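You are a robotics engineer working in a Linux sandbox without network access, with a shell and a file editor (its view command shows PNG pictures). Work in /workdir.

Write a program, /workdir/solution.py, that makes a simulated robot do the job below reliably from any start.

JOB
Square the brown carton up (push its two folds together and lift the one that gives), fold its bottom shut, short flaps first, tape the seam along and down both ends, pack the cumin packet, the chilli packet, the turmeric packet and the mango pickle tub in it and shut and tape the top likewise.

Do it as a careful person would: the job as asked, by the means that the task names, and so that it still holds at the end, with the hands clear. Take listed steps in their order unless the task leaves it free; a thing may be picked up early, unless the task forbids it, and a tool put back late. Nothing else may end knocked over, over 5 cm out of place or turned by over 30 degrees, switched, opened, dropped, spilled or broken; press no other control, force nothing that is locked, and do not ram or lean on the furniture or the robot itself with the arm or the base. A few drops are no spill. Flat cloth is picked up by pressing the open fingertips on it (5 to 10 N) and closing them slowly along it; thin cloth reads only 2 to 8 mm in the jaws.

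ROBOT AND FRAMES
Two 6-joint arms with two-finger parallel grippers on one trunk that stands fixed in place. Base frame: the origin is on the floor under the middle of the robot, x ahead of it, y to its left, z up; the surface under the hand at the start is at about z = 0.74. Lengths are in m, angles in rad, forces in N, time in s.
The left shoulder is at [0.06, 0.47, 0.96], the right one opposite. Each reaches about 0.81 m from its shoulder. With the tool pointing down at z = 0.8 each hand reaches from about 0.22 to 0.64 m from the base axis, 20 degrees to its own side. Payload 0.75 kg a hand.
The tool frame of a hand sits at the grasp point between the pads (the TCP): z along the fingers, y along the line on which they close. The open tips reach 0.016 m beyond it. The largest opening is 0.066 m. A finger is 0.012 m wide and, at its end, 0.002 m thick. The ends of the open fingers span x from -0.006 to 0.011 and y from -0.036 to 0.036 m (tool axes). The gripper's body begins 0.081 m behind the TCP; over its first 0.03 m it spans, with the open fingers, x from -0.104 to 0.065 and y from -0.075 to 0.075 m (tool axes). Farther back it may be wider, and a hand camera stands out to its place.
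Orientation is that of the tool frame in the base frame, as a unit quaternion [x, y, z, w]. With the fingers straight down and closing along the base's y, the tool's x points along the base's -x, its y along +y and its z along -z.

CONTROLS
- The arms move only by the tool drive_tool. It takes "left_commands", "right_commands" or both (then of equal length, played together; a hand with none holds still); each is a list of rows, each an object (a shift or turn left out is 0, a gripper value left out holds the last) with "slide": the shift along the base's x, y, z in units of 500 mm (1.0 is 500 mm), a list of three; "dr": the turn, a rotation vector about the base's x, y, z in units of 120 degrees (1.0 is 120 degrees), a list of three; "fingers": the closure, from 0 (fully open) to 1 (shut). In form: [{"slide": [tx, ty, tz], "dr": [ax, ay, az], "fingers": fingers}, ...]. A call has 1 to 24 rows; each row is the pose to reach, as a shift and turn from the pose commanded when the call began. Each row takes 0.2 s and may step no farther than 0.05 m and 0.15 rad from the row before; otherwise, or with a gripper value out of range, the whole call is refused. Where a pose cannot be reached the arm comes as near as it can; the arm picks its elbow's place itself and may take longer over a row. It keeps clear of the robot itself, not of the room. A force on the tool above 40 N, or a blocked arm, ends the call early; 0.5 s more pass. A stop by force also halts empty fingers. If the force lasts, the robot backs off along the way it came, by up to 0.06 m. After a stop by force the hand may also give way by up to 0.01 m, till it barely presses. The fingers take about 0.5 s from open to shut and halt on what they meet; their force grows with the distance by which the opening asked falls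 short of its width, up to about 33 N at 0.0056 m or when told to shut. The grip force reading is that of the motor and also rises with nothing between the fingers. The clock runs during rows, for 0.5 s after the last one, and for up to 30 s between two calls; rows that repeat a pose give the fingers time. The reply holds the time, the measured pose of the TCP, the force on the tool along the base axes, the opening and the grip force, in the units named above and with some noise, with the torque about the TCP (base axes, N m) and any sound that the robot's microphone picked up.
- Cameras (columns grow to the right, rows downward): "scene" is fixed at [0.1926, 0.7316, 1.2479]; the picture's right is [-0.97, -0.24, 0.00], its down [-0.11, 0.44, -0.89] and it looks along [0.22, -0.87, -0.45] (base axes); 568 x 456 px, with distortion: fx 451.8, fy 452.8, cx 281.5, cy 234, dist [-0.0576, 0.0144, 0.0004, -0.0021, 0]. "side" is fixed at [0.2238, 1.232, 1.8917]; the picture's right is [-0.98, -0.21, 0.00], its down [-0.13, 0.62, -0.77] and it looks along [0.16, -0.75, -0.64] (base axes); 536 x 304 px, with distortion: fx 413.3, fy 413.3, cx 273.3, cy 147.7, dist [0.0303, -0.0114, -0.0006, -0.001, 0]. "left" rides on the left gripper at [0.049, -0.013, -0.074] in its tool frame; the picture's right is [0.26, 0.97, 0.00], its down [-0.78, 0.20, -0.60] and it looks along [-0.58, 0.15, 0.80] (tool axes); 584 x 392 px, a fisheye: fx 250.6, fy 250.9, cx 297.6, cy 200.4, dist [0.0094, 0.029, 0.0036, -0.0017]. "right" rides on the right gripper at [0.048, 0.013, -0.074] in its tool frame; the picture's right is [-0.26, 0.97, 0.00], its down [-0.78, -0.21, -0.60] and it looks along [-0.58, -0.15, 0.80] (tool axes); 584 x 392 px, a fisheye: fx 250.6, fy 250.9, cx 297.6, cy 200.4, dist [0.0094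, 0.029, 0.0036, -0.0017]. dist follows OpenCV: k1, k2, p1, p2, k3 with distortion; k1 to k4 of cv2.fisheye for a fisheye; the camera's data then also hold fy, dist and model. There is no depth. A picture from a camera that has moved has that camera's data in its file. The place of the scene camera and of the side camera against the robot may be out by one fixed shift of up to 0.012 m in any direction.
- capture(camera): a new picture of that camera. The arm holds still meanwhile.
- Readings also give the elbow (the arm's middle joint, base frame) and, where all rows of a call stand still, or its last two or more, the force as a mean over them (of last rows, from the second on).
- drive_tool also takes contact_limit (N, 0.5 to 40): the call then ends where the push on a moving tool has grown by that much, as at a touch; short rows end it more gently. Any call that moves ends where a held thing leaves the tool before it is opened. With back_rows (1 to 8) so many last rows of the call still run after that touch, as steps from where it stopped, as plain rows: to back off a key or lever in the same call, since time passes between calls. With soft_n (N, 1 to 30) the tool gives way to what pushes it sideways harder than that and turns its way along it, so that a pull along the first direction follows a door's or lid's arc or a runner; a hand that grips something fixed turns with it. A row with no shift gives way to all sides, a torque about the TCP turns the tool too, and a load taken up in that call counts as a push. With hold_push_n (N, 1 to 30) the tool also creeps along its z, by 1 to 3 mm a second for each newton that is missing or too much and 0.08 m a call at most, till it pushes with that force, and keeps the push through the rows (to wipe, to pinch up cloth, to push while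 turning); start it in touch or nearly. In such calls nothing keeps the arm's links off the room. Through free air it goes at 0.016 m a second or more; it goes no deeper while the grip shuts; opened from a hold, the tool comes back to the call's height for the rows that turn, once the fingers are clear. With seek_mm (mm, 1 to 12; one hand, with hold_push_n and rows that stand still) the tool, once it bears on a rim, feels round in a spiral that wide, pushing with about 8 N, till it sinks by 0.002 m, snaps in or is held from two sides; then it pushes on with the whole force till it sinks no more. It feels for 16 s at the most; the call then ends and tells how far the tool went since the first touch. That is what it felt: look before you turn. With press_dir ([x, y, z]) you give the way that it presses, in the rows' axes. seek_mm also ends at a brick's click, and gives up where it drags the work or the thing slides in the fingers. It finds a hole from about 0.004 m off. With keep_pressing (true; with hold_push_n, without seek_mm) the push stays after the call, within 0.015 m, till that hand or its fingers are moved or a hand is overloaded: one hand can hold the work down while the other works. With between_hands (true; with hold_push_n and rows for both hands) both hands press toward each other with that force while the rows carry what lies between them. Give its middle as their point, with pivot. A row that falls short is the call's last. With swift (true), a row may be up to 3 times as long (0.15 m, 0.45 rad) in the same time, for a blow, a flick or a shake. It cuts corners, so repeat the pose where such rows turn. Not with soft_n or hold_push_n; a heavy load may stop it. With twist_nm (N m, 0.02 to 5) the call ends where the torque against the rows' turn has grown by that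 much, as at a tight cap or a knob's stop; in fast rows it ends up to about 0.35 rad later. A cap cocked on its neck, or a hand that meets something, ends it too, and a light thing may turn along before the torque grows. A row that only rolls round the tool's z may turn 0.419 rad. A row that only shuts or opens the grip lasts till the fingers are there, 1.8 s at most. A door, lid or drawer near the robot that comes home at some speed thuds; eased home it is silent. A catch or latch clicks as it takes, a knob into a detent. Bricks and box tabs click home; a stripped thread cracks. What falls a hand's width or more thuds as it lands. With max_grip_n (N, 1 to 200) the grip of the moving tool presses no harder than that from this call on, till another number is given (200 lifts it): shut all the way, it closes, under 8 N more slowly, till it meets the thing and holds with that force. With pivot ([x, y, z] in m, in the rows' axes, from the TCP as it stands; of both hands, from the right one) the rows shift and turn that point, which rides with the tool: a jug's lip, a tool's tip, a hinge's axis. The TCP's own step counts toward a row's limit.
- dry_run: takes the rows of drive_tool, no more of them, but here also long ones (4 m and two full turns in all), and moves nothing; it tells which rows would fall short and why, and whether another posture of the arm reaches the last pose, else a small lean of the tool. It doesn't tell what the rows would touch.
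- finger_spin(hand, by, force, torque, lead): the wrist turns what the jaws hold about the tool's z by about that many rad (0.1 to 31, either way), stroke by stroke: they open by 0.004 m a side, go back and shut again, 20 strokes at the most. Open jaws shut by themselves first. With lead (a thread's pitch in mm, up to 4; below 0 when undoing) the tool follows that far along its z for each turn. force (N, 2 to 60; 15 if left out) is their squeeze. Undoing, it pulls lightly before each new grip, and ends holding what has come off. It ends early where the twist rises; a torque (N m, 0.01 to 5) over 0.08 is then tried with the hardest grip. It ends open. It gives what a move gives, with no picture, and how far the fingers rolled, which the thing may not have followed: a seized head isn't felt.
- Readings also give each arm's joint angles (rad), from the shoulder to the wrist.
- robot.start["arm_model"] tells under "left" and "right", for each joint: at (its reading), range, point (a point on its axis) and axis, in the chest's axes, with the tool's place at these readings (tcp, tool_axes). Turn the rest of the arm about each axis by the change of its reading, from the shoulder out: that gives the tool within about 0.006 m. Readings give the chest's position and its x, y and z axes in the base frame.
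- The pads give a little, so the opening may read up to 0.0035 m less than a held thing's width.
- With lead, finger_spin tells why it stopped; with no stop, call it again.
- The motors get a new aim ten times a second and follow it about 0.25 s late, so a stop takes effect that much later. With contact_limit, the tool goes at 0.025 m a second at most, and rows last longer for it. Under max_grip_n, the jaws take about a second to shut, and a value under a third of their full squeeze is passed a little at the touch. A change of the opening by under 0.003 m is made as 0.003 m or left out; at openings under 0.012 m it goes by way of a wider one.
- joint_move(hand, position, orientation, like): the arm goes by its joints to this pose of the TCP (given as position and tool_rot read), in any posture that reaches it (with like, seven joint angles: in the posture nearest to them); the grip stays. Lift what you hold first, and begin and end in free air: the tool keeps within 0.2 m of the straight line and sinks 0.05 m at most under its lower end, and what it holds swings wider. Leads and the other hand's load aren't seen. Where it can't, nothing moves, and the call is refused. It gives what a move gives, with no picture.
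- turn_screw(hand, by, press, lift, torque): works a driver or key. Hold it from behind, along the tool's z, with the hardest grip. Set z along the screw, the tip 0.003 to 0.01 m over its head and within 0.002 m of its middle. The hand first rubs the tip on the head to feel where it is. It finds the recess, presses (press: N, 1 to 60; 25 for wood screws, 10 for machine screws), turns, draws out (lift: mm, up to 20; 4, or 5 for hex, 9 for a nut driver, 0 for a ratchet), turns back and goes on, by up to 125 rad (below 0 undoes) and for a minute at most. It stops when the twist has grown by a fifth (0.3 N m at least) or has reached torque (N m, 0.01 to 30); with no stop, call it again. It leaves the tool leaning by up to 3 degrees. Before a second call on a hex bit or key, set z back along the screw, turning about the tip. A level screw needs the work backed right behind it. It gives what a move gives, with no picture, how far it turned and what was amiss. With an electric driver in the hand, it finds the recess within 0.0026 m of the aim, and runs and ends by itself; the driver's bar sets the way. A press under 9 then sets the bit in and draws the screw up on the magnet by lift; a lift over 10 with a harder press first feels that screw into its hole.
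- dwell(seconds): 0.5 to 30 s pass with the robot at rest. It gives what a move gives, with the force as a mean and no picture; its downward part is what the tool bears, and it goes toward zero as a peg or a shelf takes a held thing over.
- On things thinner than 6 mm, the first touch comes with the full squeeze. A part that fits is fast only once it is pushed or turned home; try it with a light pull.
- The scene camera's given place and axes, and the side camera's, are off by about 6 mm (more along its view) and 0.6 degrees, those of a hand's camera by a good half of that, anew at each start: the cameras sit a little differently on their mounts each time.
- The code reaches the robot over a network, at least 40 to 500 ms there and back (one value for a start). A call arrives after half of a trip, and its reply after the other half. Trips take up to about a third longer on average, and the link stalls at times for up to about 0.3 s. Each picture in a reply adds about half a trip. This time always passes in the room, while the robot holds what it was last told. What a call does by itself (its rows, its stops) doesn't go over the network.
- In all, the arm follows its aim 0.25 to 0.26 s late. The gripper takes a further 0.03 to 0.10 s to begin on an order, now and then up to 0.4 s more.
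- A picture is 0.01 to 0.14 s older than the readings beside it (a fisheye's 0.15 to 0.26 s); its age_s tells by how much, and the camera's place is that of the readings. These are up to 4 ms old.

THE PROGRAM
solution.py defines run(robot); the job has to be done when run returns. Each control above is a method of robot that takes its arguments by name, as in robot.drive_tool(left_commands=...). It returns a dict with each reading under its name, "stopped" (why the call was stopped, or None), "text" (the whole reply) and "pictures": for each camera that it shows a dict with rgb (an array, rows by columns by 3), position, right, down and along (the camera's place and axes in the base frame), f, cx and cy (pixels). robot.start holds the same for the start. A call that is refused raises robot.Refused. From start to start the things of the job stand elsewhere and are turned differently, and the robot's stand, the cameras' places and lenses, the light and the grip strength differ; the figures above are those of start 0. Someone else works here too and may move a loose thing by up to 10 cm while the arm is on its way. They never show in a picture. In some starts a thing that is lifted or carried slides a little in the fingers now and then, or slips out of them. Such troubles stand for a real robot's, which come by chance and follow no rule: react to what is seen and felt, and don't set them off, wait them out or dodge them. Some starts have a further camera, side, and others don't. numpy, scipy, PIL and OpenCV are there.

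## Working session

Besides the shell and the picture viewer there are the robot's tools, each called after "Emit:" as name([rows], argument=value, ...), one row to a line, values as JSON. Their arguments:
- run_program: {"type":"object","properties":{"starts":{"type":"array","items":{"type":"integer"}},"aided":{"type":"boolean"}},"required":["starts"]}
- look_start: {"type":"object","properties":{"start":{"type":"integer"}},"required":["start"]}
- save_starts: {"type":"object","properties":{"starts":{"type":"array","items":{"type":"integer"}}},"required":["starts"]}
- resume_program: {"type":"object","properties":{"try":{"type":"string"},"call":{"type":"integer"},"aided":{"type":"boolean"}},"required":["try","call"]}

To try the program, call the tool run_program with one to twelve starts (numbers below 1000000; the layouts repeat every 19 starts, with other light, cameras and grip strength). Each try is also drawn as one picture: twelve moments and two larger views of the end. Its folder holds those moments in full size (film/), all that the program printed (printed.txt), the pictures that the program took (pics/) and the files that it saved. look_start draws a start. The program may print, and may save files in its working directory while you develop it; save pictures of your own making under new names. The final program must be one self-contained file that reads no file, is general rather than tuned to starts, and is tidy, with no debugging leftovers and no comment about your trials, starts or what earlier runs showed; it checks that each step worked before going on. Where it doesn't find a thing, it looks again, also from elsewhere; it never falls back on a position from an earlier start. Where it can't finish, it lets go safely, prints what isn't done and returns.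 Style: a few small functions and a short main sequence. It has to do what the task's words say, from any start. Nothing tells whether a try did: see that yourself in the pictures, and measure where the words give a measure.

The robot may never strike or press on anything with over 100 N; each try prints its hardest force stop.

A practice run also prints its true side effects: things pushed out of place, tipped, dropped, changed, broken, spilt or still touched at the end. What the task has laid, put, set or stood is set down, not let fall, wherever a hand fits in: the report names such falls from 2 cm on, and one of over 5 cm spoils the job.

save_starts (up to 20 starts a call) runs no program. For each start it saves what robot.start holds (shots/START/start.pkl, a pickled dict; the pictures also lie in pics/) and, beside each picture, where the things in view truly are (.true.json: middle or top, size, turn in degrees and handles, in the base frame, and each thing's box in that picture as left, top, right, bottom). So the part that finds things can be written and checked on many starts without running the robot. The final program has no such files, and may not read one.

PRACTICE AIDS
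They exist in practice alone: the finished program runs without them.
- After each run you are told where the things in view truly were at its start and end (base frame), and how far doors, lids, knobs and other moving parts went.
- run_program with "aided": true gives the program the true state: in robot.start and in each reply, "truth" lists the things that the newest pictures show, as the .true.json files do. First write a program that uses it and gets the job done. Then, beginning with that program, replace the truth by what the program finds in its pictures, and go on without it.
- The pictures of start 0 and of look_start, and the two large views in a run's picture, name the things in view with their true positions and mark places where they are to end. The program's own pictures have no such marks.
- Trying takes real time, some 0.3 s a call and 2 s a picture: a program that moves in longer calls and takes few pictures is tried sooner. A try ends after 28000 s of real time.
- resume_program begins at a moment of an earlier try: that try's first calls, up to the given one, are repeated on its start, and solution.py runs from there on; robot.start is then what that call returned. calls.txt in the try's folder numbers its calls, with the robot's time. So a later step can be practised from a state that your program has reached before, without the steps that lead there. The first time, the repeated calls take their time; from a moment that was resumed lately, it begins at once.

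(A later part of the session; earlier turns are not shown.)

```bash
cd /workdir && cat src/00*.py src/10_motion.py
```

```text
from copy import copy
from itertools import product

import cv2
import numpy as np
from scipy.linalg import block_diag
from scipy.ndimage import binary_fill_holes
from scipy.spatial import cKDTree
from scipy.spatial.transform import Rotation

HANDS = ('left', 'right')
TABLE = 0.74
X, Y, Z = np.eye(3)


class Failed(Exception):
    """A step that could not be done."""


class Stopped(Failed):
    """A move that ended early: it was blocked, or the hand lost what it held."""


# ---------------------------------------------------------------- geometry

def unit(v):
    v = np.asarray(v, float)
    return v / np.linalg.norm(v, axis=-1, keepdims=True)


def turn(axis, degrees):
    return Rotation.from_rotvec(np.radians(degrees) * np.asarray(axis, float)).as_matrix()


def rotmat(v):
    return Rotation.from_rotvec(v).as_matrix()


def rotvec(R):
    return Rotation.from_matrix(R).as_rotvec()


def frame(z, y):
    """Tool axes with the fingers along z, closing along y."""
    z = unit(z)
    y = unit(y - z * np.dot(y, z))
    return np.column_stack([np.cross(y, z), y, z])


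def wrap(angle):
    return (angle + np.pi) % (2 * np.pi) - np.pi


# ---------------------------------------------------------------- arm model

SIDE = {'left': -1.0, 'right': 1.0}
UPPER, UPPER_BEND, FOREARM, HAND = 0.30585, 0.19595, 0.3, 0.1997
JOINT_LOW = np.array([-3.05, -1.81, 0.22, -3.05, -1.83, -3.05])
JOINT_HIGH = np.array([3.05, 1.22, 3.10, 3.05, 2.19, 3.05])
JOINT_STEP = np.array([0.08, 0.09, 0.1, 0.14, 0.13, 0.14])
JOINT_PLAY = np.array([0.0044, 0.012, 0.009, 0.003, 0.003, 0.005])
JOINT_SAG = np.array([0.0, 0.044, 0.023, 0.066, 0.054, 0.017])
JOINT_STIFFNESS = np.array([68.0, 220.0, 260.0, 120.0, 150.0, 40.0])

# The errors to be found for each hand: its camera's shift and turn on the mount, and the offsets of the joints.
BIAS = {'left': slice(0, 12), 'right': slice(12, 24)}
BIAS_SPREAD = np.repeat([0.003, 0.005, 0.02, 0.045] * 2, 3)


def shoulder(hand):
    return np.array([0.06, -0.47 * SIDE[hand], 0.96])


def about_z(a):
    c, s = np.cos(a), np.sin(a)
    return np.array([[c, -s, 0], [s, c, 0], [0, 0, 1.0]])


def about_y(a):
    c, s = np.cos(a), np.sin(a)
    return np.array([[c, 0, s], [0, 1.0, 0], [-s, 0, c]])


def chain(hand, q):
    """Tool pose, and the axis and a point of each joint."""
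    s, base = SIDE[hand], shoulder(hand)
    waist = about_z(s * q[0])
    elbow = base + UPPER * (waist @ about_y(q[1] + UPPER_BEND))[:, 2]
    forearm = waist @ about_y(q[1] + q[2])
    wrist = elbow + FOREARM * forearm[:, 2]
    rolled = forearm @ about_z(s * q[3])
    R = rolled @ about_y(q[4]) @ about_z(s * q[5])
    axes = np.array([s * Z, waist[:, 1], waist[:, 1], s * forearm[:, 2], rolled[:, 1], s * R[:, 2]])
    return wrist + HAND * R[:, 2], R, axes, np.array([base, base, elbow, wrist, wrist, wrist])


def joints_for(hand, p, R, like=None):
    """Joint angles for a tool pose (nearest to like), or None if it is too far."""
    s, w = SIDE[hand], p - HAND * R[:, 2] - shoulder(hand)
    heading, out = np.arctan2(w[1], w[0]), np.hypot(w[0], w[1])
    cosine = (w @ w - UPPER ** 2 - FOREARM ** 2) / (2 * UPPER * FOREARM)
    if abs(cosine) > 1:
        return None
    bend = np.arccos(cosine)
    lean = np.arctan2(out, w[2]) - np.arctan2(FOREARM * np.sin(bend), UPPER + FOREARM * cosine)
    M = (about_z(heading) @ about_y(lean + bend)).T @ R
    roll, spin = np.arctan2(M[1, 2], M[0, 2]), np.arctan2(M[2, 1], -M[2, 0])
    pitch = np.arccos(np.clip(M[2, 2], -1, 1))
    arm = [s * heading, lean - UPPER_BEND, bend + UPPER_BEND]
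    q = np.array(arm + [s * roll, pitch, s * spin])
    like = np.array(arm + [0, 0.3, 0]) if like is None else like
    return min((q, other_wrist(q)), key=lambda q: np.abs(q - like).sum())


def in_reach(hand, p, R):
    """The pose, drawn level toward the shoulder as far as the arm needs."""
    w = p - HAND * R[:, 2] - shoulder(hand)
    return p - unit(w * [1, 1, 0]) * max(0, np.hypot(*w[:2]) - np.sqrt(0.585 ** 2 - w[2] ** 2)), R


def other_wrist(q):
    return np.array([*q[:3], wrap(q[3] + np.pi), -q[4], wrap(q[5] + np.pi)])


def joint_margin(q):
    return -1.0 if q is None else np.minimum(q - JOINT_LOW, JOINT_HIGH - q).min()


def straightened(hand, a, b, count):
    """Postures from a to b in which the wrist's joints turn evenly and the tool keeps to a straight line."""
    path = np.linspace(a, b, count + 1)[1:]
    for q, wanted in zip(path, np.linspace(chain(hand, a)[0], chain(hand, b)[0], count + 1)[1:]):
        for _ in range(6):
            p, _, axes, points = chain(hand, q)
            J = np.cross(axes[:3], p - points[:3])
            q[:3] += np.linalg.solve(J @ J.T + 0.002 * np.eye(3), J @ (wanted - p))
            q[:] = np.clip(q, JOINT_LOW + [0, 0, 0.2, 0, 0, 0], JOINT_HIGH)
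    return path


def sag(hand, q):
    """How far the joints give under the hand's weight."""
    _, R, axes, points = chain(hand, q)
    weight_at = points[3] + 0.1 * R[:, 2] - 0.012 * R[:, 0]
    return JOINT_SAG * np.einsum('ij,ij->i', np.cross(weight_at - points, -Z), axes)


def give(hand, q, push, at):
    """How far the joints give when a point of the tool pushes with this force."""
    p, R, axes, points = chain(hand, q)
    return np.einsum('ij,ij->i', np.cross(p + R @ at - points, push), axes) / JOINT_STIFFNESS


class Arm:
    """Turns wanted tool poses into commands that allow for the joints' play and sag."""

    def __init__(self, hand, reply):
        self.hand, self.offset = hand, np.zeros(6)
        self.read(reply)
        self.play = np.zeros(6)
        self.carry()
        self.rest()

    def carry(self, weight=0.0, centre=0 * Z, tip=0 * Z):
        """Notes the weight in the hand, where it acts and with which point it pushes (tool axes)."""
        self.weight, self.centre, self.tip = weight, centre, tip

    def droop(self, q):
        return sag(self.hand, q) - give(self.hand, q, self.weight * Z, self.centre)

    def read(self, reply):
        get = lambda key: np.array(reply[f'{self.hand}_{key}'], float)
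        self.joints = np.delete(get('joint angles'), 2)
        self.p, self.R = chain(self.hand, self.joints + self.offset)[:2]
        self.force, self.opening = get('force'), float(get('opening'))

    def correct(self, offset):
        """Takes new errors of the joints' readings; the arm stays where it is."""
        self.q, self.offset = self.q + offset - self.offset, offset
        self.p, self.R = chain(self.hand, self.joints + offset)[:2]
        self.aim = (*self.pose_at(self.q)[:2], self.aim[2])

    def rest(self):
        """Takes the pose that is read as the wanted one."""
        self.shift, self.twist = np.zeros(3), np.eye(3)
        self.aim, self.q = (self.p, self.R, np.zeros(3)), self.joints + self.offset
        self.sent = chain(self.hand, self.joints - self.droop(self.q))[:2]

    def solve(self, p, R, like):
        q = joints_for(self.hand, p + self.shift, self.twist @ R, like)
        if q is None:
            raise Failed(f'the {self.hand} hand cannot reach {np.round(p, 3)}')
        return q

    def rows_to(self, p, R):
        """How many rows the joints need for a short step."""
        return int(np.clip(np.ceil((np.abs(self.solve(p, R, self.q) - self.q) / JOINT_STEP).max() / 1.5), 1, 8))

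    def command(self, p, R, push):
        self.aim, q = (p, R, push), self.solve(p, R, self.q)
        self.play = np.clip(self.play + 5 * (q - self.q), -JOINT_PLAY, JOINT_PLAY)
        self.q = q
        return chain(self.hand, q - self.offset + self.play - self.droop(q) + give(self.hand, q, push, self.tip))[:2]

    def posture(self, p, R, bend):
        """Joint angles for a pose, the wrist bent to the side that bend's sign gives."""
        q = self.solve(p, R, self.q)
        return other_wrist(q) if q[4] * bend < 0 else q

    def pose_at(self, q):
        p, R = chain(self.hand, q)[:2]
        return p - self.shift, self.twist.T @ R, np.zeros(3)

    def learn(self):
        """Takes what a move through free air fell short into the next commands."""
        if np.linalg.norm(self.aim[0] - self.p) > 0.022:
            raise Stopped(f'something was in the way of the {self.hand} hand')
        self.shift = np.clip(self.shift + self.aim[0] - self.p, -0.03, 0.03)
        self.twist = rotmat(np.clip(rotvec(self.aim[1] @ self.R.T @ self.twist), -0.12, 0.12))
        q = joints_for(self.hand, self.aim[0] + self.shift, self.twist @ self.aim[1], self.q)
        self.q = self.q if q is None else q


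class Rig:
    """Both arms and the cameras."""

    def __init__(self, robot):
        self.robot, self.reply, self.heard = robot, robot.start, ''
        self.arm = {hand: Arm(hand, robot.start) for hand in HANDS}
        self.whites = {hand: [] for hand in HANDS}
        self.bias, self.certainty = np.zeros(len(BIAS_SPREAD)), np.diag(BIAS_SPREAD ** -2.0)

    def calibrate(self, bias, certainty):
        self.bias, self.certainty = bias, certainty
        for hand, arm in self.arm.items():
            arm.correct(bias[BIAS[hand]][6:])

    def take(self, reply):
        self.reply = reply
        for arm in self.arm.values():
            arm.read(reply)

    def send(self, poses, fingers, options):
        rows = {}
        for hand, path in poses.items():
            p0, R0 = self.arm[hand].sent
            rows[f'{hand}_commands'] = [dict(slide=((p - p0) / 0.5).tolist(), dr=(rotvec(R @ R0.T) / np.radians(120)).tolist())
                                        for p, R in path]
            if hand in fingers:
                closures = np.atleast_1d(fingers[hand])
                for row, closure in zip(rows[f'{hand}_commands'], np.linspace(closures[0], closures[-1], len(path))):
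                    row['fingers'] = float(closure)
        self.take(self.robot.drive_tool(**rows, **options))
        self.heard += self.reply['text'].partition('heard:')[2].split('\n')[0]
        for hand, path in poses.items():
            self.arm[hand].sent = path[-1]

    def follow(self, paths, fingers={}, free=True, **options):
        """Plays equally long lists of close poses; free tells that they end in free air."""
        poses = {hand: [] for hand in paths}
        for k in range(len(next(iter(paths.values())))):
            count = max(self.arm[hand].rows_to(*path[k][:2]) for hand, path in paths.items())
            for hand, path in paths.items():
                poses[hand] += [self.arm[hand].command(*pose) for pose in between(self.arm[hand].aim, path[k], count)]
        poses = subdivide(poses, {hand: self.arm[hand].sent for hand in poses})
        for k in range(0, len(next(iter(poses.values()))), 24):
            self.send({hand: path[k:k + 24] for hand, path in poses.items()}, fingers, options)
            if self.reply['stopped'] or 'out of reach' in self.reply['text']:
                for hand in poses:
                    self.arm[hand].rest()
                raise Stopped(self.reply['stopped'] or 'a pose was out of reach')
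        for hand in paths if free else ():
            self.arm[hand].learn()

    def move(self, left=None, right=None, fingers={}, step=0.035, spin=0.11, **options):
        """Straight moves through poses (position, axes[, push]); None keeps the last; two hands go in step."""
        ways = {hand: way for hand, way in zip(HANDS, (left, right)) if way}
        last = {hand: self.arm[hand].aim for hand in ways}
        paths = {hand: [] for hand in ways}
        for k in range(max(map(len, ways.values()))):
            goal = {hand: [old if new is None else np.asarray(new, float)
                           for old, new in zip(last[hand], (*way[min(k, len(way) - 1)], np.zeros(3)))]
                    for hand, way in ways.items()}
            count = max(steps_between(last[hand], goal[hand], step, spin) for hand in ways)
            for hand in ways:
                paths[hand] += between(last[hand], goal[hand], count)
            last = goal
        self.follow(paths, fingers, **options)

    def travel(self, left=None, right=None, fingers={}, **options):
        """Like move, but the wrist's joints turn evenly: for changes of posture in free air."""
        ways = {hand: way for hand, way in zip(HANDS, (left, right)) if way}
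        last = {hand: self.arm[hand].q for hand in ways}
        paths = {hand: [] for hand in ways}
        for k in range(max(map(len, ways.values()))):
            goal = {hand: self.arm[hand].posture(*way[min(k, len(way) - 1)][:2], last[hand][4]) for hand, way in ways.items()}
            count = max(1, *(int(np.ceil((np.abs(goal[hand] - last[hand]) / JOINT_STEP).max())) for hand in ways))
            for hand in ways:
                paths[hand] += [self.arm[hand].pose_at(q) for q in straightened(hand, last[hand], goal[hand], count)]
            last = goal
        self.follow(paths, fingers, **options)

    def go(self, hand, *way, fingers=None, **options):
        self.move(**{hand: way or [(None, None)]}, fingers={} if fingers is None else {hand: fingers}, **options)

    def look(self, hand):
        return Camera(self.robot.capture(camera=hand)['pictures'][hand], hand, self.arm[hand].joints, self.bias, self.whites[hand])


def steps_between(a, b, step, spin):
    far = max(np.linalg.norm(b[0] - a[0]) / step, np.linalg.norm(rotvec(b[1] @ a[1].T)) / spin,
              *(np.linalg.norm(new - old) / 5 for old, new in zip(a[2:], b[2:])))
    return max(1, int(np.ceil(far - 1e-6)))


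def between(a, b, count):
    v = rotvec(b[1] @ a[1].T)
    return [(a[0] + (b[0] - a[0]) * t, rotmat(v * t) @ a[1], *(old + (new - old) * t for old, new in zip(a[2:], b[2:])))
            for t in np.arange(1, count + 1) / count]


def subdivide(paths, last):
    """Splits the rows that are longer than the controller takes."""
    out = {hand: [] for hand in paths}
    for k in range(len(next(iter(paths.values())))):
        count = max(steps_between(last[hand], path[k], 0.049, 0.147) for hand, path in paths.items())
        for hand, path in paths.items():
            out[hand] += between(last[hand], path[k], count)
        last = {hand: path[k] for hand, path in paths.items()}
    return out


def leaning(toward, degrees):
    """Tool axes with the fingers pointing down and so many degrees toward a level direction, the hand camera behind."""
    side = np.cross(Z, toward)
    return turn(side, -degrees) @ frame(-Z, side)


def tip_at(point, R):
    """The pose with the middle of the fingertips at a point."""
    return np.asarray(point) - R @ [0.0025, 0, 0.016], R


def touching(point, R, normal, opening=0.0):
    """The pose in which the fingertips just touch a plane at a point."""
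    return tip_at(point + normal * (np.abs(normal @ R[:, :2]) @ [0.0075, opening / 2 + 0.003]), R)


def both(pose, *steps):
    """The ways of the two hands through pose(hand, *step)."""
    return [[pose(hand, *step) for step in steps] for hand in HANDS]


def park(rig, *hands):
    rig.travel(**{hand: [([0.30, -SIDE[hand] * 0.30, 1.04], leaning(X, 0))] for hand in hands}, fingers={hand: 0 for hand in hands})


def draw_back(rig, hand, height):
    """Draws a hand back along its fingers and lifts it to a height at least."""
    arm = rig.arm[hand]
    back = arm.p - arm.R[:, 2] * 0.04
    rig.go(hand, (back, arm.R), in_reach(hand, np.maximum(back, [-1, -1, height]), arm.R), free=False, step=0.02)


def withdraw(rig):
    """Opens both hands where they are and takes them clear."""
    rig.move([(rig.arm['left'].p, None)], [(rig.arm['right'].p, None)], dict(left=0, right=0), free=False, max_grip_n=200)
    for hand in HANDS:
        rig.arm[hand].carry()
        draw_back(rig, hand, 1.02)

cat: 'src/00*.py': No such file or directory
```

```bash
cd /workdir && cat src/30_things.py src/20_camera.py
```

```text
# ---------------------------------------------------------------- the things

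LENGTH, WIDTH, HEIGHT, FLAP, CARD = 0.21, 0.15, 0.101, 0.076, 0.0035
PACKET = np.array([0.085, 0.048, 0.036])
TUB_RADIUS, TUB_HEIGHT = 0.026, 0.068

# Ranges of warmth and of greenness.
TINTS = {'carton': ((0.2, 1.5), (-0.2, 0.3)), 'tape gun': ((-2.0, -0.35), (-0.5, 0.25)), 'tape': ((0.75, 2.0), (-0.3, 0.5)),
         'cumin packet': ((-0.7, 0.3), (0.24, 2.0)), 'chilli packet': ((0.2, 2.5), (-2.5, -0.28)),
         'turmeric packet': ((0.4, 3.0), (0.42, 2.0)), 'mango pickle tub': ((1.1, 3.0), (-0.4, 0.35))}


def slab(x, y, z):
    """An upright block between pairs of coordinates."""
    return block(np.mean([x, y, z], 1), np.eye(3), np.ptp([x, y, z], axis=1))


def disc(x, y, radius, z):
    size = 2 * radius * np.cos(np.pi / 12), 2 * radius * np.sin(np.pi / 12), np.ptp(z)
    return [block([x, y, np.mean(z)], turn(Z, angle), size) for angle in range(0, 180, 30)]


class Thing:
    """Something on the table: its tinted blocks, the heights at which they show its plan, and where it was last seen."""

    def __init__(self, name, parts, levels, turns=range(0, 180, 6)):
        self.name, self.parts, self.levels, self.turns = name, np.array(parts), levels, turns
        self.middle, self.yaw = np.array([0.45, 0.0, TABLE]), 0.0

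    @property
    def axes(self):
        return turn(Z, self.yaw)

    def at(self, x=0.0, y=0.0, z=0.0):
        return self.middle + self.axes @ [x, y, z]

    def moved(self, middle, yaw):
        self.middle, self.yaw = np.append(middle[:2], TABLE), yaw

    def found(self, pose, outlines):
        self.moved(pose[:2], pose[2])

    def bulk(self):
        return block(self.middle + Z * self.size[2] / 2, self.axes, self.size)

    def plan(self):
        return self.parts

    def forms(self):
        """Takes on each form that the thing may have, the expected one first and last."""
        yield

    def fit(self, rig, outlines, pose, **options):
        """Refines a pose (x, y, yaw); gives it with the share of the outline that was found."""
        return fit(rig, lambda v: placed(self.parts, [*v[:2], TABLE], turn(Z, v[2])), pose, [0.02, 0.02, 8], outlines, **options)


class Packet(Thing):
    """A packet lying along x; grip is how far ahead of its middle and how high the fingertips hold it."""
    size, width, grip = PACKET, PACKET[1], (0.016, 0.022)

    def __init__(self, name):
        super().__init__(name, [block(Z * PACKET[2] / 2, np.eye(3), PACKET)], (0.004, 0.032))


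class Tub(Thing):
    """The tub, known by its lid."""
    size, width, grip = (0.047, 0.047, TUB_HEIGHT), 2 * TUB_RADIUS, (0.008, 0.046)

    def __init__(self, name):
        super().__init__(name, disc(0, 0, TUB_RADIUS, (TUB_HEIGHT - 0.016, TUB_HEIGHT)), (0.06,), [0])


class Gun(Thing):
    """The tape gun lying on its side with its nose along x, known by its handle and the hub of its roll."""
    size = (0.307, 0.125, 0.058)

    def __init__(self):
        parts = [slab((-0.153, -0.022), (-0.028, -0.006), (0.012, 0.046)), *disc(0.036, 0.008, 0.037, (0.054, 0.056))]
        super().__init__('tape gun', parts, (0.045,), range(-180, 180, 6))


def carton_blocks(corner=90.0, upper=(0, 0, 0, 0), lower=(0, 0, 0, 0)):
    """Each wall with its two flaps, about the carton's middle, the seam along x; in the order -y, +x, +y, -x."""
    long, short = X * LENGTH, turn(Z, corner) @ X * WIDTH
    blocks = []
    for k, (edge, middle) in enumerate(((long, -short / 2), (short, long / 2), (-long, short / 2), (-short, -long / 2))):
        along, size = unit(edge), np.linalg.norm(edge)
        out = np.cross(along, Z)
        middle = middle + out * CARD / 2
        blocks.append(block(middle, np.column_stack([along, out, Z]), (size + CARD, CARD, HEIGHT)))
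        for end, angle in ((Z, np.radians(upper[k])), (-Z, np.radians(lower[k]))):
            way = end * np.cos(angle) - out * np.sin(angle)
            hinge = middle + end * (HEIGHT / 2 - 0.004 * (k % 2))
            blocks.append(block(hinge + way * FLAP / 2, np.column_stack([along, np.cross(along, way), way]), (size - 0.005, CARD, FLAP)))
    return np.array(blocks)


class LyingCarton(Thing):
    """The carton on a long wall, whose middle is its origin; the folds run along x and the corner opens from -y."""

    def __init__(self):
        super().__init__('carton', [], (), range(-60, 61, 4))
        self.moved([0.35, 0.1], 0)
        self.opened(2.0)

    def shape(self, corner):
        R = np.column_stack([-Y, Z, -X])
        return placed(carton_blocks(corner), Z * CARD + R @ turn(Z, corner) @ X * WIDTH / 2, R)

    def opened(self, corner):
        self.corner, self.parts, self.levels = corner, self.shape(corner), (0.005, WIDTH * np.sin(np.radians(corner)))

    def forms(self):
        for corner in (self.corner, 2, 88, 45, self.corner):
            self.opened(corner)
            yield

    def fit(self, rig, outlines, pose, **options):
        values, share = fit(rig, lambda v: placed(self.shape(v[3]), [*v[:2], TABLE], turn(Z, v[2])), [*pose, self.corner],
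                            [0.02, 0.02, 8, 1 + self.corner / 10], outlines, **options)
        self.opened(values[3])
        return values[:3], share


class Carton(Thing):
    """The standing carton with its seam along x; flaps holds how far the upper ones are bent."""

    def __init__(self, middle, yaw, upright):
        self.name, self.turns, self.upright, self.flaps = 'carton', range(-45, 135, 4), upright, np.zeros(4)
        self.rim = HEIGHT + (0.002 if upright else FLAP - 0.001)
        self.levels, self.size = (0.005, self.rim), (LENGTH + 2 * CARD, WIDTH + 2 * CARD, self.rim + FLAP)
        self.moved(middle, yaw)

    def moved(self, middle, yaw):
        """The seam's heading is kept between -45 and 135 degrees."""
        halves = int((yaw + 45) // 180)
        super().moved(middle, yaw - 180 * halves)
        self.flaps = np.roll(self.flaps, 2 * halves)

    def at(self, x=0.0, y=0.0, z=0.0):
        """A point, from the middle of the rim."""
        return super().at(x, y, z + self.rim)

    def flap(self, index, angle, radius, sideways=0.0):
        """A point on the outer face of an upper flap, and that face's normal."""
        out = turn(Z, self.yaw + 90 * (index - 1)) @ X
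        side = np.cross(Z, out)
        bend = turn(side, -angle)
        hinge = self.at(z=-0.004 * (index % 2)) + out * ((LENGTH if index % 2 else WIDTH) + CARD) / 2
        return hinge + bend @ (Z * radius + out * CARD / 2) + side * sideways, bend @ out

    def shape(self, values):
        x, y, yaw, corner, *flaps = values
        core = block(0 * Z, np.column_stack([X, turn(Z, corner) @ X, Z]), (LENGTH, WIDTH, HEIGHT - 0.01))
        blocks = np.array([core, *carton_blocks(corner, flaps, [90 * self.upright] * 4)])
        return placed(blocks, [x, y, TABLE + self.rim - HEIGHT / 2], turn(Z, yaw + 45 - corner / 2))

    def blocks(self):
        return self.shape([*self.middle[:2], self.yaw, 90, *self.flaps])

    def plan(self):
        return block(0 * Z, np.eye(3), self.size)[None]

    def forms(self):
        expected = self.flaps
        for folded in ((1, 1, 1, 1), (0, 1, 0, 1), (0, 0, 0, 0), (1, 1, 1, 1)):
            self.flaps = expected * folded
            yield

    def fit(self, rig, outlines, pose, **options):
        yaw = self.yaw + (pose[2] - self.yaw + 90) % 180 - 90
        return fit(rig, self.shape, [*pose[:2], yaw, 90, *self.flaps], [0.02, 0.02, 8, 4, 8, 8, 8, 8], outlines, **options)

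    def found(self, pose, outlines):
        """Also notes flaps that stand higher than they should."""
        super().found(pose, outlines)
        for k, expected in enumerate(self.flaps):
            self.flaps[k] = next((angle for angle in range(0, int(expected) - 20, 10) if self.stands_out(k, angle, outlines)), expected)

    def stands_out(self, index, angle, outlines):
        """Whether card is seen wherever a flap at this angle would stand out from the carton as it is expected."""
        spots = product((0.04, 0.05, 0.06, 0.068), np.linspace(-0.06, 0.06, 7))
        probes, normal = np.array([self.flap(index, angle, *spot)[0] for spot in spots]), self.flap(index, angle, 0)[1]
        blocks, votes = self.blocks(), []
        blocks[:, :, :3] *= 1 + 0.004 / np.linalg.norm(blocks[:, :, :3], axis=1, keepdims=True)
        for outline in outlines:
            origin = outline.camera.p
            free = ~struck(blocks, origin, probes) & (np.abs(unit(probes - origin) @ normal) > 0.2)
            votes += [vote for vote in outline.camera.sample(outline.vote, probes)[free] if vote]
        return len(votes) > 4 and np.mean(votes) > 0.8


# ---------------------------------------------------------------- finding things

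CELL = 0.004
VIEWS = (55, 55), (85, 62), (35, 50)
CALIBRATION_VIEWS = ((55, 55), (40, 50, 0.3, 35), (60, 50, 0.3, 100), (120, 50, 0.3, 100), (120, 40, 0.37, 35),
                     (120, 40, 0.37, -100), (60, 60, 0.37, -100), (60, 60, 0.37, -35))


def rough_pose(thing, outlines):
    """How well and where the thing's plan best matches a top view made of the pictures."""
    table = grid((0.14, 0.76), (-0.48, 0.48), TABLE, CELL)
    votes = np.array([o.camera.sample(o.vote, table + Z * z) for o in outlines for z in thing.levels])
    view = np.where(votes.min(0) < -0.5, -1, votes.max(0))
    span = int(np.abs(thing.plan()[:, :2]).sum(2).max() * 1.5 / CELL) + 6
    cells = grid(*[(-span * CELL, (span + 0.5) * CELL)] * 2, 0, CELL)
    plan = np.float32(struck(thing.plan(), Z * 100, cells.reshape(-1, 3))).reshape(cells.shape[:2])
    border = cv2.dilate(plan, np.ones((9, 9))) - cv2.dilate(plan, np.ones((3, 3)))
    pattern, best = plan / plan.sum() - border / border.sum(), (-np.inf,)
    for yaw in thing.turns:
        turned = cv2.warpAffine(pattern, cv2.getRotationMatrix2D((span, span), -yaw, 1), plan.shape)
        score = cv2.filter2D(view, -1, turned, borderType=cv2.BORDER_REPLICATE) / 2
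        best = max(best, (score.max(), *table.reshape(-1, 3)[score.argmax(), :2], yaw))
    return best[0], best[1:]


def recognise(rig, thing, cameras, **options):
    """Takes the thing's pose from the pictures; tells whether it was found in them."""
    outlines = [Outline(camera, TINTS[thing.name]) for camera in cameras]
    for _ in thing.forms():
        score, pose = rough_pose(thing, outlines)
        pose, share = thing.fit(rig, outlines, pose, **options)
        if min(score, share) > 0.45 and score + share > 1.35:
            thing.found(pose, outlines)
            return True
    return False


def viewpoint(hand, target, heading, elevation, distance=0.4, spin=0, aside=14):
    """A pose from which the hand's camera sees the target, so many degrees aside from the fingers' way."""
    R = leaning(turn(Z, SIDE[hand] * heading) @ X, 90 - aside - elevation)
    sight = R @ turn(Y, -aside) @ Z
    R = turn(sight, SIDE[hand] * spin) @ R
    return in_reach(hand, target - sight * distance - R @ [0.049, 0, -0.074], R)


def survey(rig, target, *view):
    rig.travel(*both(viewpoint, (target, *view)), fingers=dict(left=0, right=0))
    return [rig.look(hand) for hand in HANDS]


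def search(rig, *things, **options):
    """Looks for things, from other places while one is missing; gives those that were not found."""
    for view in VIEWS:
        if things:
            cameras = survey(rig, np.mean([thing.middle + Z * max(thing.levels) * 0.7 for thing in things], 0), *view)
            things = [thing for thing in things if not recognise(rig, thing, cameras, **options)]
    return things


def locate(rig, *things, **options):
    for thing in search(rig, *things, **options):
        raise Failed(f'the {thing.name} was not found')


def calibrate(rig, flat):
    """Finds the errors of the joints' readings and of the cameras from many views of the flat carton."""
    for _ in range(2):
        locate(rig, flat, wobble=WOBBLE * 8)
        target = flat.at(0, -WIDTH / 2)
        outlines = [Outline(camera, TINTS['carton']) for view in CALIBRATION_VIEWS for camera in survey(rig, target, *view)]
        pose, share = flat.fit(rig, outlines, [*flat.middle[:2], flat.yaw], learn=True)
        if share > 0.7:
            return flat.moved(pose[:2], pose[2])
        rig.calibrate(BIAS_SPREAD * 0, np.diag(BIAS_SPREAD ** -2))
    raise Failed('the cameras could not be calibrated')


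# ---------------------------------------------------------------- pictures

class Camera:
    """A picture of a hand's fisheye camera; tint holds how much warmer and greener than the table each pixel is.

    whites collects the table's colour in all pictures of this camera."""

    def __init__(self, picture, hand, joints, bias, whites):
        self.hand, self.joints = hand, joints
        axes = Rotation.from_matrix(np.column_stack([picture[k] for k in ('right', 'down', 'along')])).as_matrix()
        p, R = chain(hand, joints)[:2]
        self.mount = R.T @ (picture['position'] - p), R.T @ axes
        self.p, self.R = self.pose(bias)
        self.f, self.centre = np.array([picture['f'], picture['fy']]), np.array([picture['cx'], picture['cy']])
        self.lens = [*picture['dist'][::-1], 1]
        smooth = cv2.GaussianBlur(picture['rgb'].astype(np.float32), (0, 0), 0.7)
        self.light, tint = smooth.max(2), np.log(smooth + 4) @ [[1, -1], [0, 2], [-1, -1]] - 0.14
        table = self.sample(np.dstack([tint, self.light]), grid((0.23, 0.68), (-0.2, 0.35), TABLE, 0.01)).reshape(-1, 3)
        bare = table[(table[:, 2] > 50) & (np.abs(table[:, :2]) < [0.25, 0.15]).all(1), :2]
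        if len(bare) > 100:
            whites.append(np.median(bare[bare[:, 0] < np.percentile(bare[:, 0], 20) + 0.08], 0))
        self.tint = tint - np.median(whites or [0], 0)

    def pose(self, bias):
        own = bias[BIAS[self.hand]]
        p, R = chain(self.hand, self.joints + own[6:])[:2]
        return p + R @ (self.mount[0] + own[:3]), R @ rotmat(own[3:6]) @ self.mount[1]

    def slack(self, bias):
        """How the camera shifts and turns with each of the errors."""
        p, R = self.pose(bias)
        poses = [self.pose(bias + step) for step in 1e-5 * np.eye(len(bias))]
        return np.array([[*(q - p), *rotvec(Q @ R.T)] for q, Q in poses]).T / 1e-5

    def project(self, points):
        local = (np.asarray(points, float) - self.p) @ self.R
        r = np.hypot(local[..., 0], local[..., 1]) + 1e-12
        angle = np.arctan2(r, local[..., 2])
        return local[..., :2] * (angle * np.polyval(self.lens, np.minimum(angle ** 2, 3)) / r)[..., None] * self.f + self.centre

    def sample(self, image, points):
        """What an image holds where a list or grid of points shows; zero beyond its border."""
        pixels = self.project(points).astype(np.float32)
        values = cv2.remap(np.float32(image), pixels.reshape(-1, pixels.shape[-2], 2), None, cv2.INTER_LINEAR)
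        return values.reshape(pixels.shape[:-1] + image.shape[2:])


def grid(x, y, z, step):
    return np.stack(np.broadcast_arrays(np.arange(*x, step), np.arange(*y, step)[:, None], z), -1)


class Outline:
    """The patches of one tint in a picture and their border; dark pixels, such as the fingers, tell nothing."""

    def __init__(self, camera, tint):
        low, high = np.transpose(tint)
        likeness = np.minimum(np.minimum(camera.tint - low, high - camera.tint).min(2) / 0.15, (camera.light - 14) / 8)
        inside = binary_fill_holes(cv2.medianBlur(np.uint8(likeness > 0), 3))
        self.camera, self.vote = camera, np.where(inside, 1, np.where(camera.light > 48, -1, 0))
        self.clear = cv2.erode(np.uint8(self.vote != 0), np.ones((7, 7), np.uint8), borderValue=0)
        rows, columns = np.nonzero(inside & self.clear > cv2.erode(np.uint8(inside), np.ones((3, 3), np.uint8)))
        soft = cv2.GaussianBlur(np.clip(likeness, -1, 1), (0, 0), 1.2)
        slope = np.column_stack([cv2.Sobel(soft, cv2.CV_64F, *d)[rows, columns] / 8 for d in ((1, 0), (0, 1))])
        steep = np.linalg.norm(slope, axis=1)
        keep = steep > 0.1
        self.normals = -slope[keep] / steep[keep, None]
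        beyond = np.clip(soft[rows, columns][keep] / steep[keep], -1.5, 1.5)
        self.points = np.column_stack([columns, rows])[keep] + self.normals * beyond[:, None]

    def match(self, pixels, normals, gate):
        """For each pixel the nearest border point that faces the same way, and whether it lies within the gate."""
        if not len(self.points):
            return pixels, np.zeros(len(pixels), bool)
        far, index = cKDTree(np.hstack([self.points, self.normals * gate * 2])).query(np.hstack([pixels, normals * gate * 2]))
        return self.points[index], far < gate


# ---------------------------------------------------------------- fitting shapes made of blocks

WOBBLE = np.repeat([0.0012, 0.004], 3)


def block(centre, axes, size):
    """A block as a 3 x 4 array: its half edges and its centre."""
    return np.column_stack([np.asarray(axes) * np.asarray(size) / 2, centre])


def placed(blocks, p, R):
    return R @ blocks + np.outer(p, [0, 0, 0, 1])


def struck(blocks, origin, points):
    """Whether the rays from origin through the points meet a block."""
    inverse = np.linalg.inv(blocks[:, :, :3])
    start = np.einsum('bij,bj->bi', inverse, origin - blocks[:, :, 3])[:, None]
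    way = (points - origin) @ inverse.transpose(0, 2, 1) + 1e-12
    near, far = (-np.sign(way) - start) / way, (np.sign(way) - start) / way
    return (np.maximum(near.max(2), 0) < far.min(2)).any(0)


def silhouette(blocks, origin):
    """Points of the blocks' outline as seen from origin: block, place on it, and outward direction."""
    index, spots, along = [], [], []
    for b, axis, one, other in product(range(len(blocks)), range(3), (-1, 1), (-1, 1)):
        count = int(np.linalg.norm(blocks[b, :, axis]) / 0.003)
        spots += [[*np.roll([t, one, other], axis), 1] for t in (np.arange(count) * 2 + 1) / max(count, 1) - 1]
        index, along = index + [b] * count, along + [blocks[b, :, axis]] * count
    index, spots = np.array(index), np.array(spots)
    points = np.einsum('nij,nj->ni', blocks[index], spots)
    side = unit(np.cross(points - origin, along))
    free = [sum(struck(blocks, origin, points + side * s * d) for d in (0.0004, 0.004)) == 0 for s in (1, -1)]
    keep = free[0] != free[1]
    return index[keep], spots[keep], (side * np.where(free[0], 1, -1)[:, None])[keep]


def misfit(outline, blocks, changes, gate):
    """How far the blocks' outline lies from the picture's, and how that changes with the shape and the camera."""
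    camera = outline.camera
    index, spots, side = silhouette(blocks, camera.p)
    points = np.einsum('nij,nj->ni', blocks[index], spots)
    pixels = camera.project(points)
    slope = (camera.project(points[:, None] + 1e-4 * np.eye(3)) - pixels[:, None]) / 1e-4
    along = np.einsum('ni,nij->nj', np.cross(side, points - camera.p), slope)
    normals = unit(along[:, ::-1] * [1, -1])
    normals *= np.sign(np.einsum('ni,nij,nj->n', side, slope, normals))[:, None]
    found, near = outline.match(pixels, normals, gate)
    pull = np.einsum('nij,nj->ni', slope, normals)
    by_shape = np.einsum('ni,knij,nj->nk', pull, changes[:, index], spots)
    by_camera = -np.hstack([pull, np.cross(points - camera.p, pull)])
    in_view = near | (camera.sample(outline.clear, points) > 0.5)
    return ((found - pixels) * normals).sum(1)[near], by_shape[near], by_camera[near], in_view.sum()


def fit(rig, shape, guess, spread, outlines, wobble=WOBBLE, learn=False):
    """Fits shape(values) to outlines; gives the values and the share of the shape's outline that was found."""
    guess, spread = np.asarray(guess, float), np.asarray(spread, float)
    n, m = len(guess), len(guess) + len(rig.bias)
    start = np.concatenate([guess, rig.bias, np.zeros(6 * len(outlines))])
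    prior = block_diag(np.diag(spread ** -2), rig.certainty, *[np.diag(wobble ** -2)] * len(outlines))
    x, slacks = start.copy(), [outline.camera.slack(rig.bias) * learn for outline in outlines]
    for gate in (24, 16, 11, 8, 6, 4, 3, 3):
        blocks = shape(x[:n])
        changes = np.array([(shape(x[:n] + step) - blocks) / step.sum() for step in np.diag(spread / 100)])
        rows, gaps, in_view = [], [], 0
        for k, outline in enumerate(outlines):
            (p, R), own = outline.camera.pose(x[n:m]), x[m:].reshape(-1, 6)[k]
            outline.camera.p, outline.camera.R = p + own[:3], rotmat(own[3:]) @ R
            gap, by_shape, by_camera, count = misfit(outline, blocks, changes, gate)
            rows.append(np.hstack([by_shape, by_camera @ slacks[k], np.kron(np.eye(len(outlines))[k], by_camera)]))
            gaps, in_view = gaps + [gap], in_view + count
        J, gap, step = np.vstack(rows), np.concatenate(gaps), x * 0
        for _ in range(4):
            weighted = J.T / (max(gate / 2, 2) ** 2 + 9 * (gap - J @ step) ** 2)
            certainty = weighted @ J + prior
            step = np.linalg.solve(certainty, weighted @ gap + prior @ (start - x))
        x += step
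    if learn:
        rig.calibrate(x[n:m], np.linalg.inv(np.linalg.inv(certainty)[n:m, n:m]))
    return x[:n], len(gap) / max(in_view, 20)
```

```bash
cd /workdir && cat src/40_squaring.py src/50_closing.py
```

```text
# ---------------------------------------------------------------- squaring the carton up and turning it

def feel_down(rig, *hands):
    """Lowers hands in small steps till each bears on something."""
    for _ in range(12):
        rig.move(**{hand: [(rig.arm[hand].aim[0] - Z * 0.003, None)] for hand in hands}, free=False)
        hands = [hand for hand in hands if rig.arm[hand].p[2] - rig.arm[hand].aim[0][2] < 0.0015 or rig.arm[hand].force[2] < 9]
        if not hands:
            return
    raise Stopped('nothing was felt under the fingers')


def slide_flat(rig, flat, goal):
    """Both hands press on the flat carton and slide it to the goal, with its folds pointing away."""
    def pose(hand, share, up, down=0.0, along=0.0):
        Q = turn(Z, flat.yaw * (1 - share))
        point = flat.middle + (goal - flat.middle) * share + Q @ [0, 0.05 if hand == 'left' else -0.1, 0.009 + up]
        return *touching(point, Q @ leaning(Y * SIDE[hand], 20), Z, 0.046), way * along - Z * down

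    way = (goal - flat.middle) / max(np.linalg.norm(goal - flat.middle), 0.03)
    rig.travel(*both(pose, (0, 0.08)), fingers=dict(left=0.3, right=0.3))
    rig.move(*both(pose, (0, 0.014)))
    rig.move(*both(pose, (0, 0, 9)), free=False, step=0.01)
    rig.move(*both(pose, (0.2, 0, 9, 8), (1, 0, 9, 8)), free=False, step=0.012, spin=0.05)
    rig.move(*both(pose, (1, 0.05)), free=False)
    flat.moved(goal, 0)


def fold_at(corner):
    """Where the fold that gives stands from the hinge of its wall."""
    return turn(X, -corner) @ -Y * WIDTH


def wedge_under(rig, flat):
    """The left hand backs the left fold; the right slides along the table till it meets the right fold."""
    def pose(hand, up, gap=0.0):
        if hand == 'left':
            return touching(flat.at(0, LENGTH / 2 + 0.01, up), frame(-Y - Z, Y), Z)
        return touching(flat.at(0, -LENGTH / 2 - WIDTH - 0.017 + gap, up), leaning(Y, 31), Z)

    right = rig.arm['right']
    rig.travel(*both(pose, (0.05,)), fingers=dict(left=1, right=1))
    rig.move(*both(pose, (0.011,)), step=0.015)
    feel_down(rig, *HANDS)
    table = right.p[2] - pose('right', 0)[0][2]
    rig.go('right', pose('right', table + 0.002), free=False)
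    rig.go('right', pose('right', table + 0.001, 0.004), step=0.004)
    level = right.aim[0][2]
    for _ in range(8):
        rig.go('right', (right.aim[0] + [0, 0.008, (level - right.p[2]) * 0.6], None), free=False, step=0.004)
        if right.aim[0][1] - right.p[1] > 0.007:
            return
    raise Stopped('the fold was not felt')


def square_up(rig, flat):
    """Pushes the folds together, lifts the right one, and bends the corners well past square so that they stay."""
    def lift(corner, push, down=0.0):
        return hinge + fold_at(corner), None, unit(Y * LENGTH - fold_at(corner)) * push - Z * down

    def top(corner, up, push=0.0):
        point = flat.at(0, -0.02, 2 * CARD + up) + fold_at(corner)
        return *tip_at(point, frame(turn(X, -36) @ -Z, Y)), -Z * push

    left, right = rig.arm['left'], rig.arm['right']
    wedge_under(rig, flat)
    hinge = right.p - fold_at(2)
    for corner, push in ((2, 15), (10, 20), (20, 18), (35, 15), (50, 14)):
        rig.move([(None, None, -Y * push * 0.7)], [lift(corner, push)], free=False, step=0.008)
    rig.move([(None, None, -Y * 4)], [lift(corner, 7) for corner in (60, 70, 80, 88)], free=False, step=0.014)
    rig.move([(None, None)], [lift(90, 5, 8)], free=False, step=0.014)
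    rig.go('left', (left.aim[0] + [0, 0.02, 0.015], None), (left.aim[0] + [0, 0.05, 0.17], None), top(94, 0.03), top(94, 0.012))
    feel_down(rig, 'left')
    up = left.p[2] - top(90, 0)[0][2]
    rig.move([top(corner, up, 8) for corner in (100, 104)], [lift(corner, 3.5, 1) for corner in (96, 100)], free=False, step=0.012)
    rig.go('right', (right.p + [0, -0.02, 0.015], None), (right.p + [0, -0.1, 0.05], None), free=False)
    rig.go('left', *[top(corner, up, 8) for corner in (112, 120, 128, 136)], free=False, step=0.012)
    rig.robot.dwell(seconds=3)
    rig.go('left', top(125, up, 4), top(112, up, 3), top(100, up + 0.002), top(94, up + 0.008), top(94, up + 0.05), free=False, step=0.016)
    flat.opened(88)


def roll_carton(rig, start, yaw, half, rolls, lift, end, closure):
    """Clamps the carton between the hands' fingertips, lifts it, rolls it about their line and sets it down."""
    def pose(hand, middle, roll, yaw=0.0, gap=0.0):
        Q, s = turn(Z, yaw), SIDE[hand]
        return *tip_at(middle - Q @ Y * s * (half + gap), Q @ turn(Y, roll) @ frame(s * Y, s * Z)), Q @ Y * s * 10 * (gap == 0)

    first, last = rolls
    high = np.array([end[0], end[1], start[2] + lift])
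    rig.travel(*both(pose, (start + Z * 0.15, first, yaw, 0.03)), fingers=dict(left=closure, right=closure))
    rig.move(*both(pose, (start, first, yaw, 0.016)))
    rig.move(*both(pose, (start, first, yaw)), free=False, step=0.008)
    rig.move(*both(pose, (start + Z * 0.05, first, yaw), (high, first + 15)), free=False, step=0.015)
    rig.move(*both(pose, (high, (first + last) / 2), (high, last - 10)), free=False)
    rig.move(*both(pose, (end + Z * 0.015, last)), free=False, step=0.015)
    rig.move(*both(pose, (end - Z * 0.003, last)), free=False, step=0.005)
    rig.move(*both(pose, (end, last, 0, 0.025)), free=False, step=0.01)
    rig.move(*both(pose, (end + Z * 0.15, last, 0, 0.04)), free=False)


def stand_up(rig, flat):
    """Stands the squared carton on its top flaps, its bottom up."""
    start = flat.at(0, -0.087 / np.tan(np.radians(flat.corner)), 0.094)
    end = np.array([0.335, start[1], TABLE + FLAP + HEIGHT / 2 - 0.001])
    roll_carton(rig, start, flat.yaw, LENGTH / 2 + CARD, (-60, 30), 0.085, end, 0)


def turn_over(rig, box, goal):
    roll_carton(rig, box.middle + Z * 0.09, box.yaw, WIDTH / 2 + CARD, (0, 180), 0.1, goal + Z * 0.087, 0.7)
    box.moved(goal, 0)


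# ---------------------------------------------------------------- folding the flaps

def fold_short_flaps(rig, box):
    """With the seam across the table, bends both short flaps well past level, so that they stay nearly shut."""
    def pose(hand, angle, off=0.0, radius=0.05):
        s, inward = SIDE[hand], box.axes[:, 0] * SIDE[hand]
        point, normal = box.flap(2 + int(s), angle, radius, s * 0.02)
        R = turn(box.axes[:, 0], -12) @ turn(np.cross(Z, inward), -np.interp(angle, [0, 45, 125], [42, 36, 22])) @ frame(-Z, box.axes[:, 0])
        return *touching(point + normal * off, R, normal), -normal * 3 * (off == 0)

    rig.travel(*both(pose, (0, 0.04, 0.11)), fingers=dict(left=1, right=1))
    rig.move(*both(pose, (0, 0.018)))
    rig.move(*both(pose, *[(angle,) for angle in np.linspace(5, 130, 9)]), free=False, step=0.013)
    rig.robot.dwell(seconds=8)
    rig.move(*both(pose, (105,), (85,), (68, 0.004), (60, 0.03), (60, 0.08)), free=False, step=0.02)
    box.flaps[[1, 3]] = 76


def fold_far_flap(rig, box, pincher):
    """One hand holds the short flaps level while the other bends the far long flap over them."""
    holder, inward = HANDS[pincher == 'left'], box.axes[:, 0] * SIDE[pincher]

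    def hold(up):
        return tip_at(box.at(0, 0.028, up), leaning(-box.axes[:, 1], 4) @ turn(Z, 180))

    def pinch(angle, depth):
        point, normal = box.flap(0, angle, 0.058)
        return tip_at(point - normal * CARD / 2 - inward * (0.101 - depth), frame(inward, normal * SIDE[pincher]))

    rig.travel(**{holder: [hold(0.1)], pincher: [pinch(0, -0.07)]}, fingers=dict(left=0, right=0))
    rig.move(**{holder: [hold(0.045)], pincher: [pinch(0, -0.02)]})
    rig.go(holder, hold(-0.018), free=False, step=0.01)
    rig.go(pincher, pinch(0, 0.018), step=0.015)
    rig.go(pincher, fingers=1, free=False)
    rig.go(pincher, *[pinch(angle, 0.018) for angle in (15, 30, 45)], free=False, spin=0.09)
    rig.go(holder, hold(0.09), free=False)
    rig.go(pincher, *[pinch(angle, 0.018) for angle in (60, 78)], free=False, spin=0.09)
    rig.robot.dwell(seconds=5)
    rig.go(pincher, *[pinch(angle, 0.018) for angle in (60, 45)], free=False)
    rig.go(pincher, fingers=0.7, free=False)
    rig.go(pincher, pinch(45, -0.05), free=False)
    rig.go(pincher, (rig.arm[pincher].p + Z * 0.1, None), free=False)
    box.flaps[:] = 42, 88, 0, 88


def swing(rig, box, goal, by):
    """The left hand takes the upright near or left flap and slides the carton to the goal, turning it by so many degrees."""
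    def pose(share, up):
        Q = turn(Z, box.yaw + 90 + by * share)
        return box.at(z=up) + (goal - box.middle) * share + Q @ X * (WIDTH + CARD) / 2, Q @ leaning(-Y, 10)

    park(rig, 'right')
    rig.travel([pose(0, 0.115)], fingers=dict(left=0.2))
    rig.go('left', pose(0, 0.055), step=0.015)
    rig.go('left', fingers=1, free=False)
    rig.go('left', *[pose(share, 0.057) for share in np.linspace(0.1, 1, 10)], free=False, step=0.015, spin=0.08)
    rig.go('left', fingers=0.3, free=False)
    rig.go('left', pose(1, 0.12))
    box.moved(goal, box.yaw + by)


def fold_long_flaps(rig, box):
    """With the seam pointing away, one right finger presses its flap shut and the other backs the wall against the left hand."""
    def left(angle, off=0.0, push=0.0, radius=0.063):
        point, normal = box.flap(2, angle, radius - angle / 12000)
        return *touching(point + normal * off, leaning(-box.axes[:, 1], 46), normal), -normal * push

    def right(angle, off=0.0, down=0.0, inward=0.0, radius=0.056):
        point, normal = box.flap(0, angle, radius)
        R = box.axes @ turn(X, 30) @ leaning(X, 8)
        return *tip_at(point + normal * (off + 0.001) - R[:, 1] * 0.033, R), box.axes @ [0, inward, -down]

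    rig.travel([left(0, 0.04, radius=0.11)], [right(20, 0.05, radius=0.11)], fingers=dict(left=1, right=0))
    rig.move([left(0, 0.015)], [right(30, 0.015)])
    rig.go('right', *[right(angle) for angle in (40, 55, 70, 85)], right(90, 0, 18), free=False, step=0.014)
    rig.move([left(angle, 0, 6) for angle in range(0, 91, 15)], [right(90, 0, 18, 7 * np.cos(np.radians(angle))) for angle in range(0, 91, 15)],
             free=False, step=0.012)
    rig.move([left(90, 0, 10)], [right(90, 0, 10)], free=False)
    rig.robot.dwell(seconds=6)
    rig.move(*[[pose(70), pose(50, 0.008), pose(40, 0.06)] for pose in (left, right)], free=False, step=0.02)
    box.flaps[:] = 52, 88, 52, 88


def hold_seam(rig, box):
    """The left hand's open fingers press both long flaps down at the near end."""
    def pose(up):
        return touching(box.at(-0.08, 0, 0.002 + up), leaning(box.axes[:, 0], 25), Z, 0.066)

    rig.travel([pose(0.09)], fingers=dict(left=0))
    rig.go('left', pose(0.06))
    rig.go('left', pose(0.008), (*pose(0), -Z * 18), free=False, step=0.012)
    box.flaps[:] = 90


def hold_edge(rig, box):
    """The left hand leaves the seam to the tape and holds the carton down by its left flap."""
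    def pose(up):
        return touching(box.at(0, 0.06, 0.003 + up), box.axes @ turn(X, -40) @ leaning(X, 10), Z)

    p = rig.arm['left'].p + Z * 0.02
    rig.go('left', (p, None), free=False)
    rig.go('left', (p + box.axes @ [0, 0.08, 0.02], None), pose(0.03), fingers=1)
    rig.go('left', pose(0.005), (*pose(0), -Z * 14), step=0.01, free=False)
```

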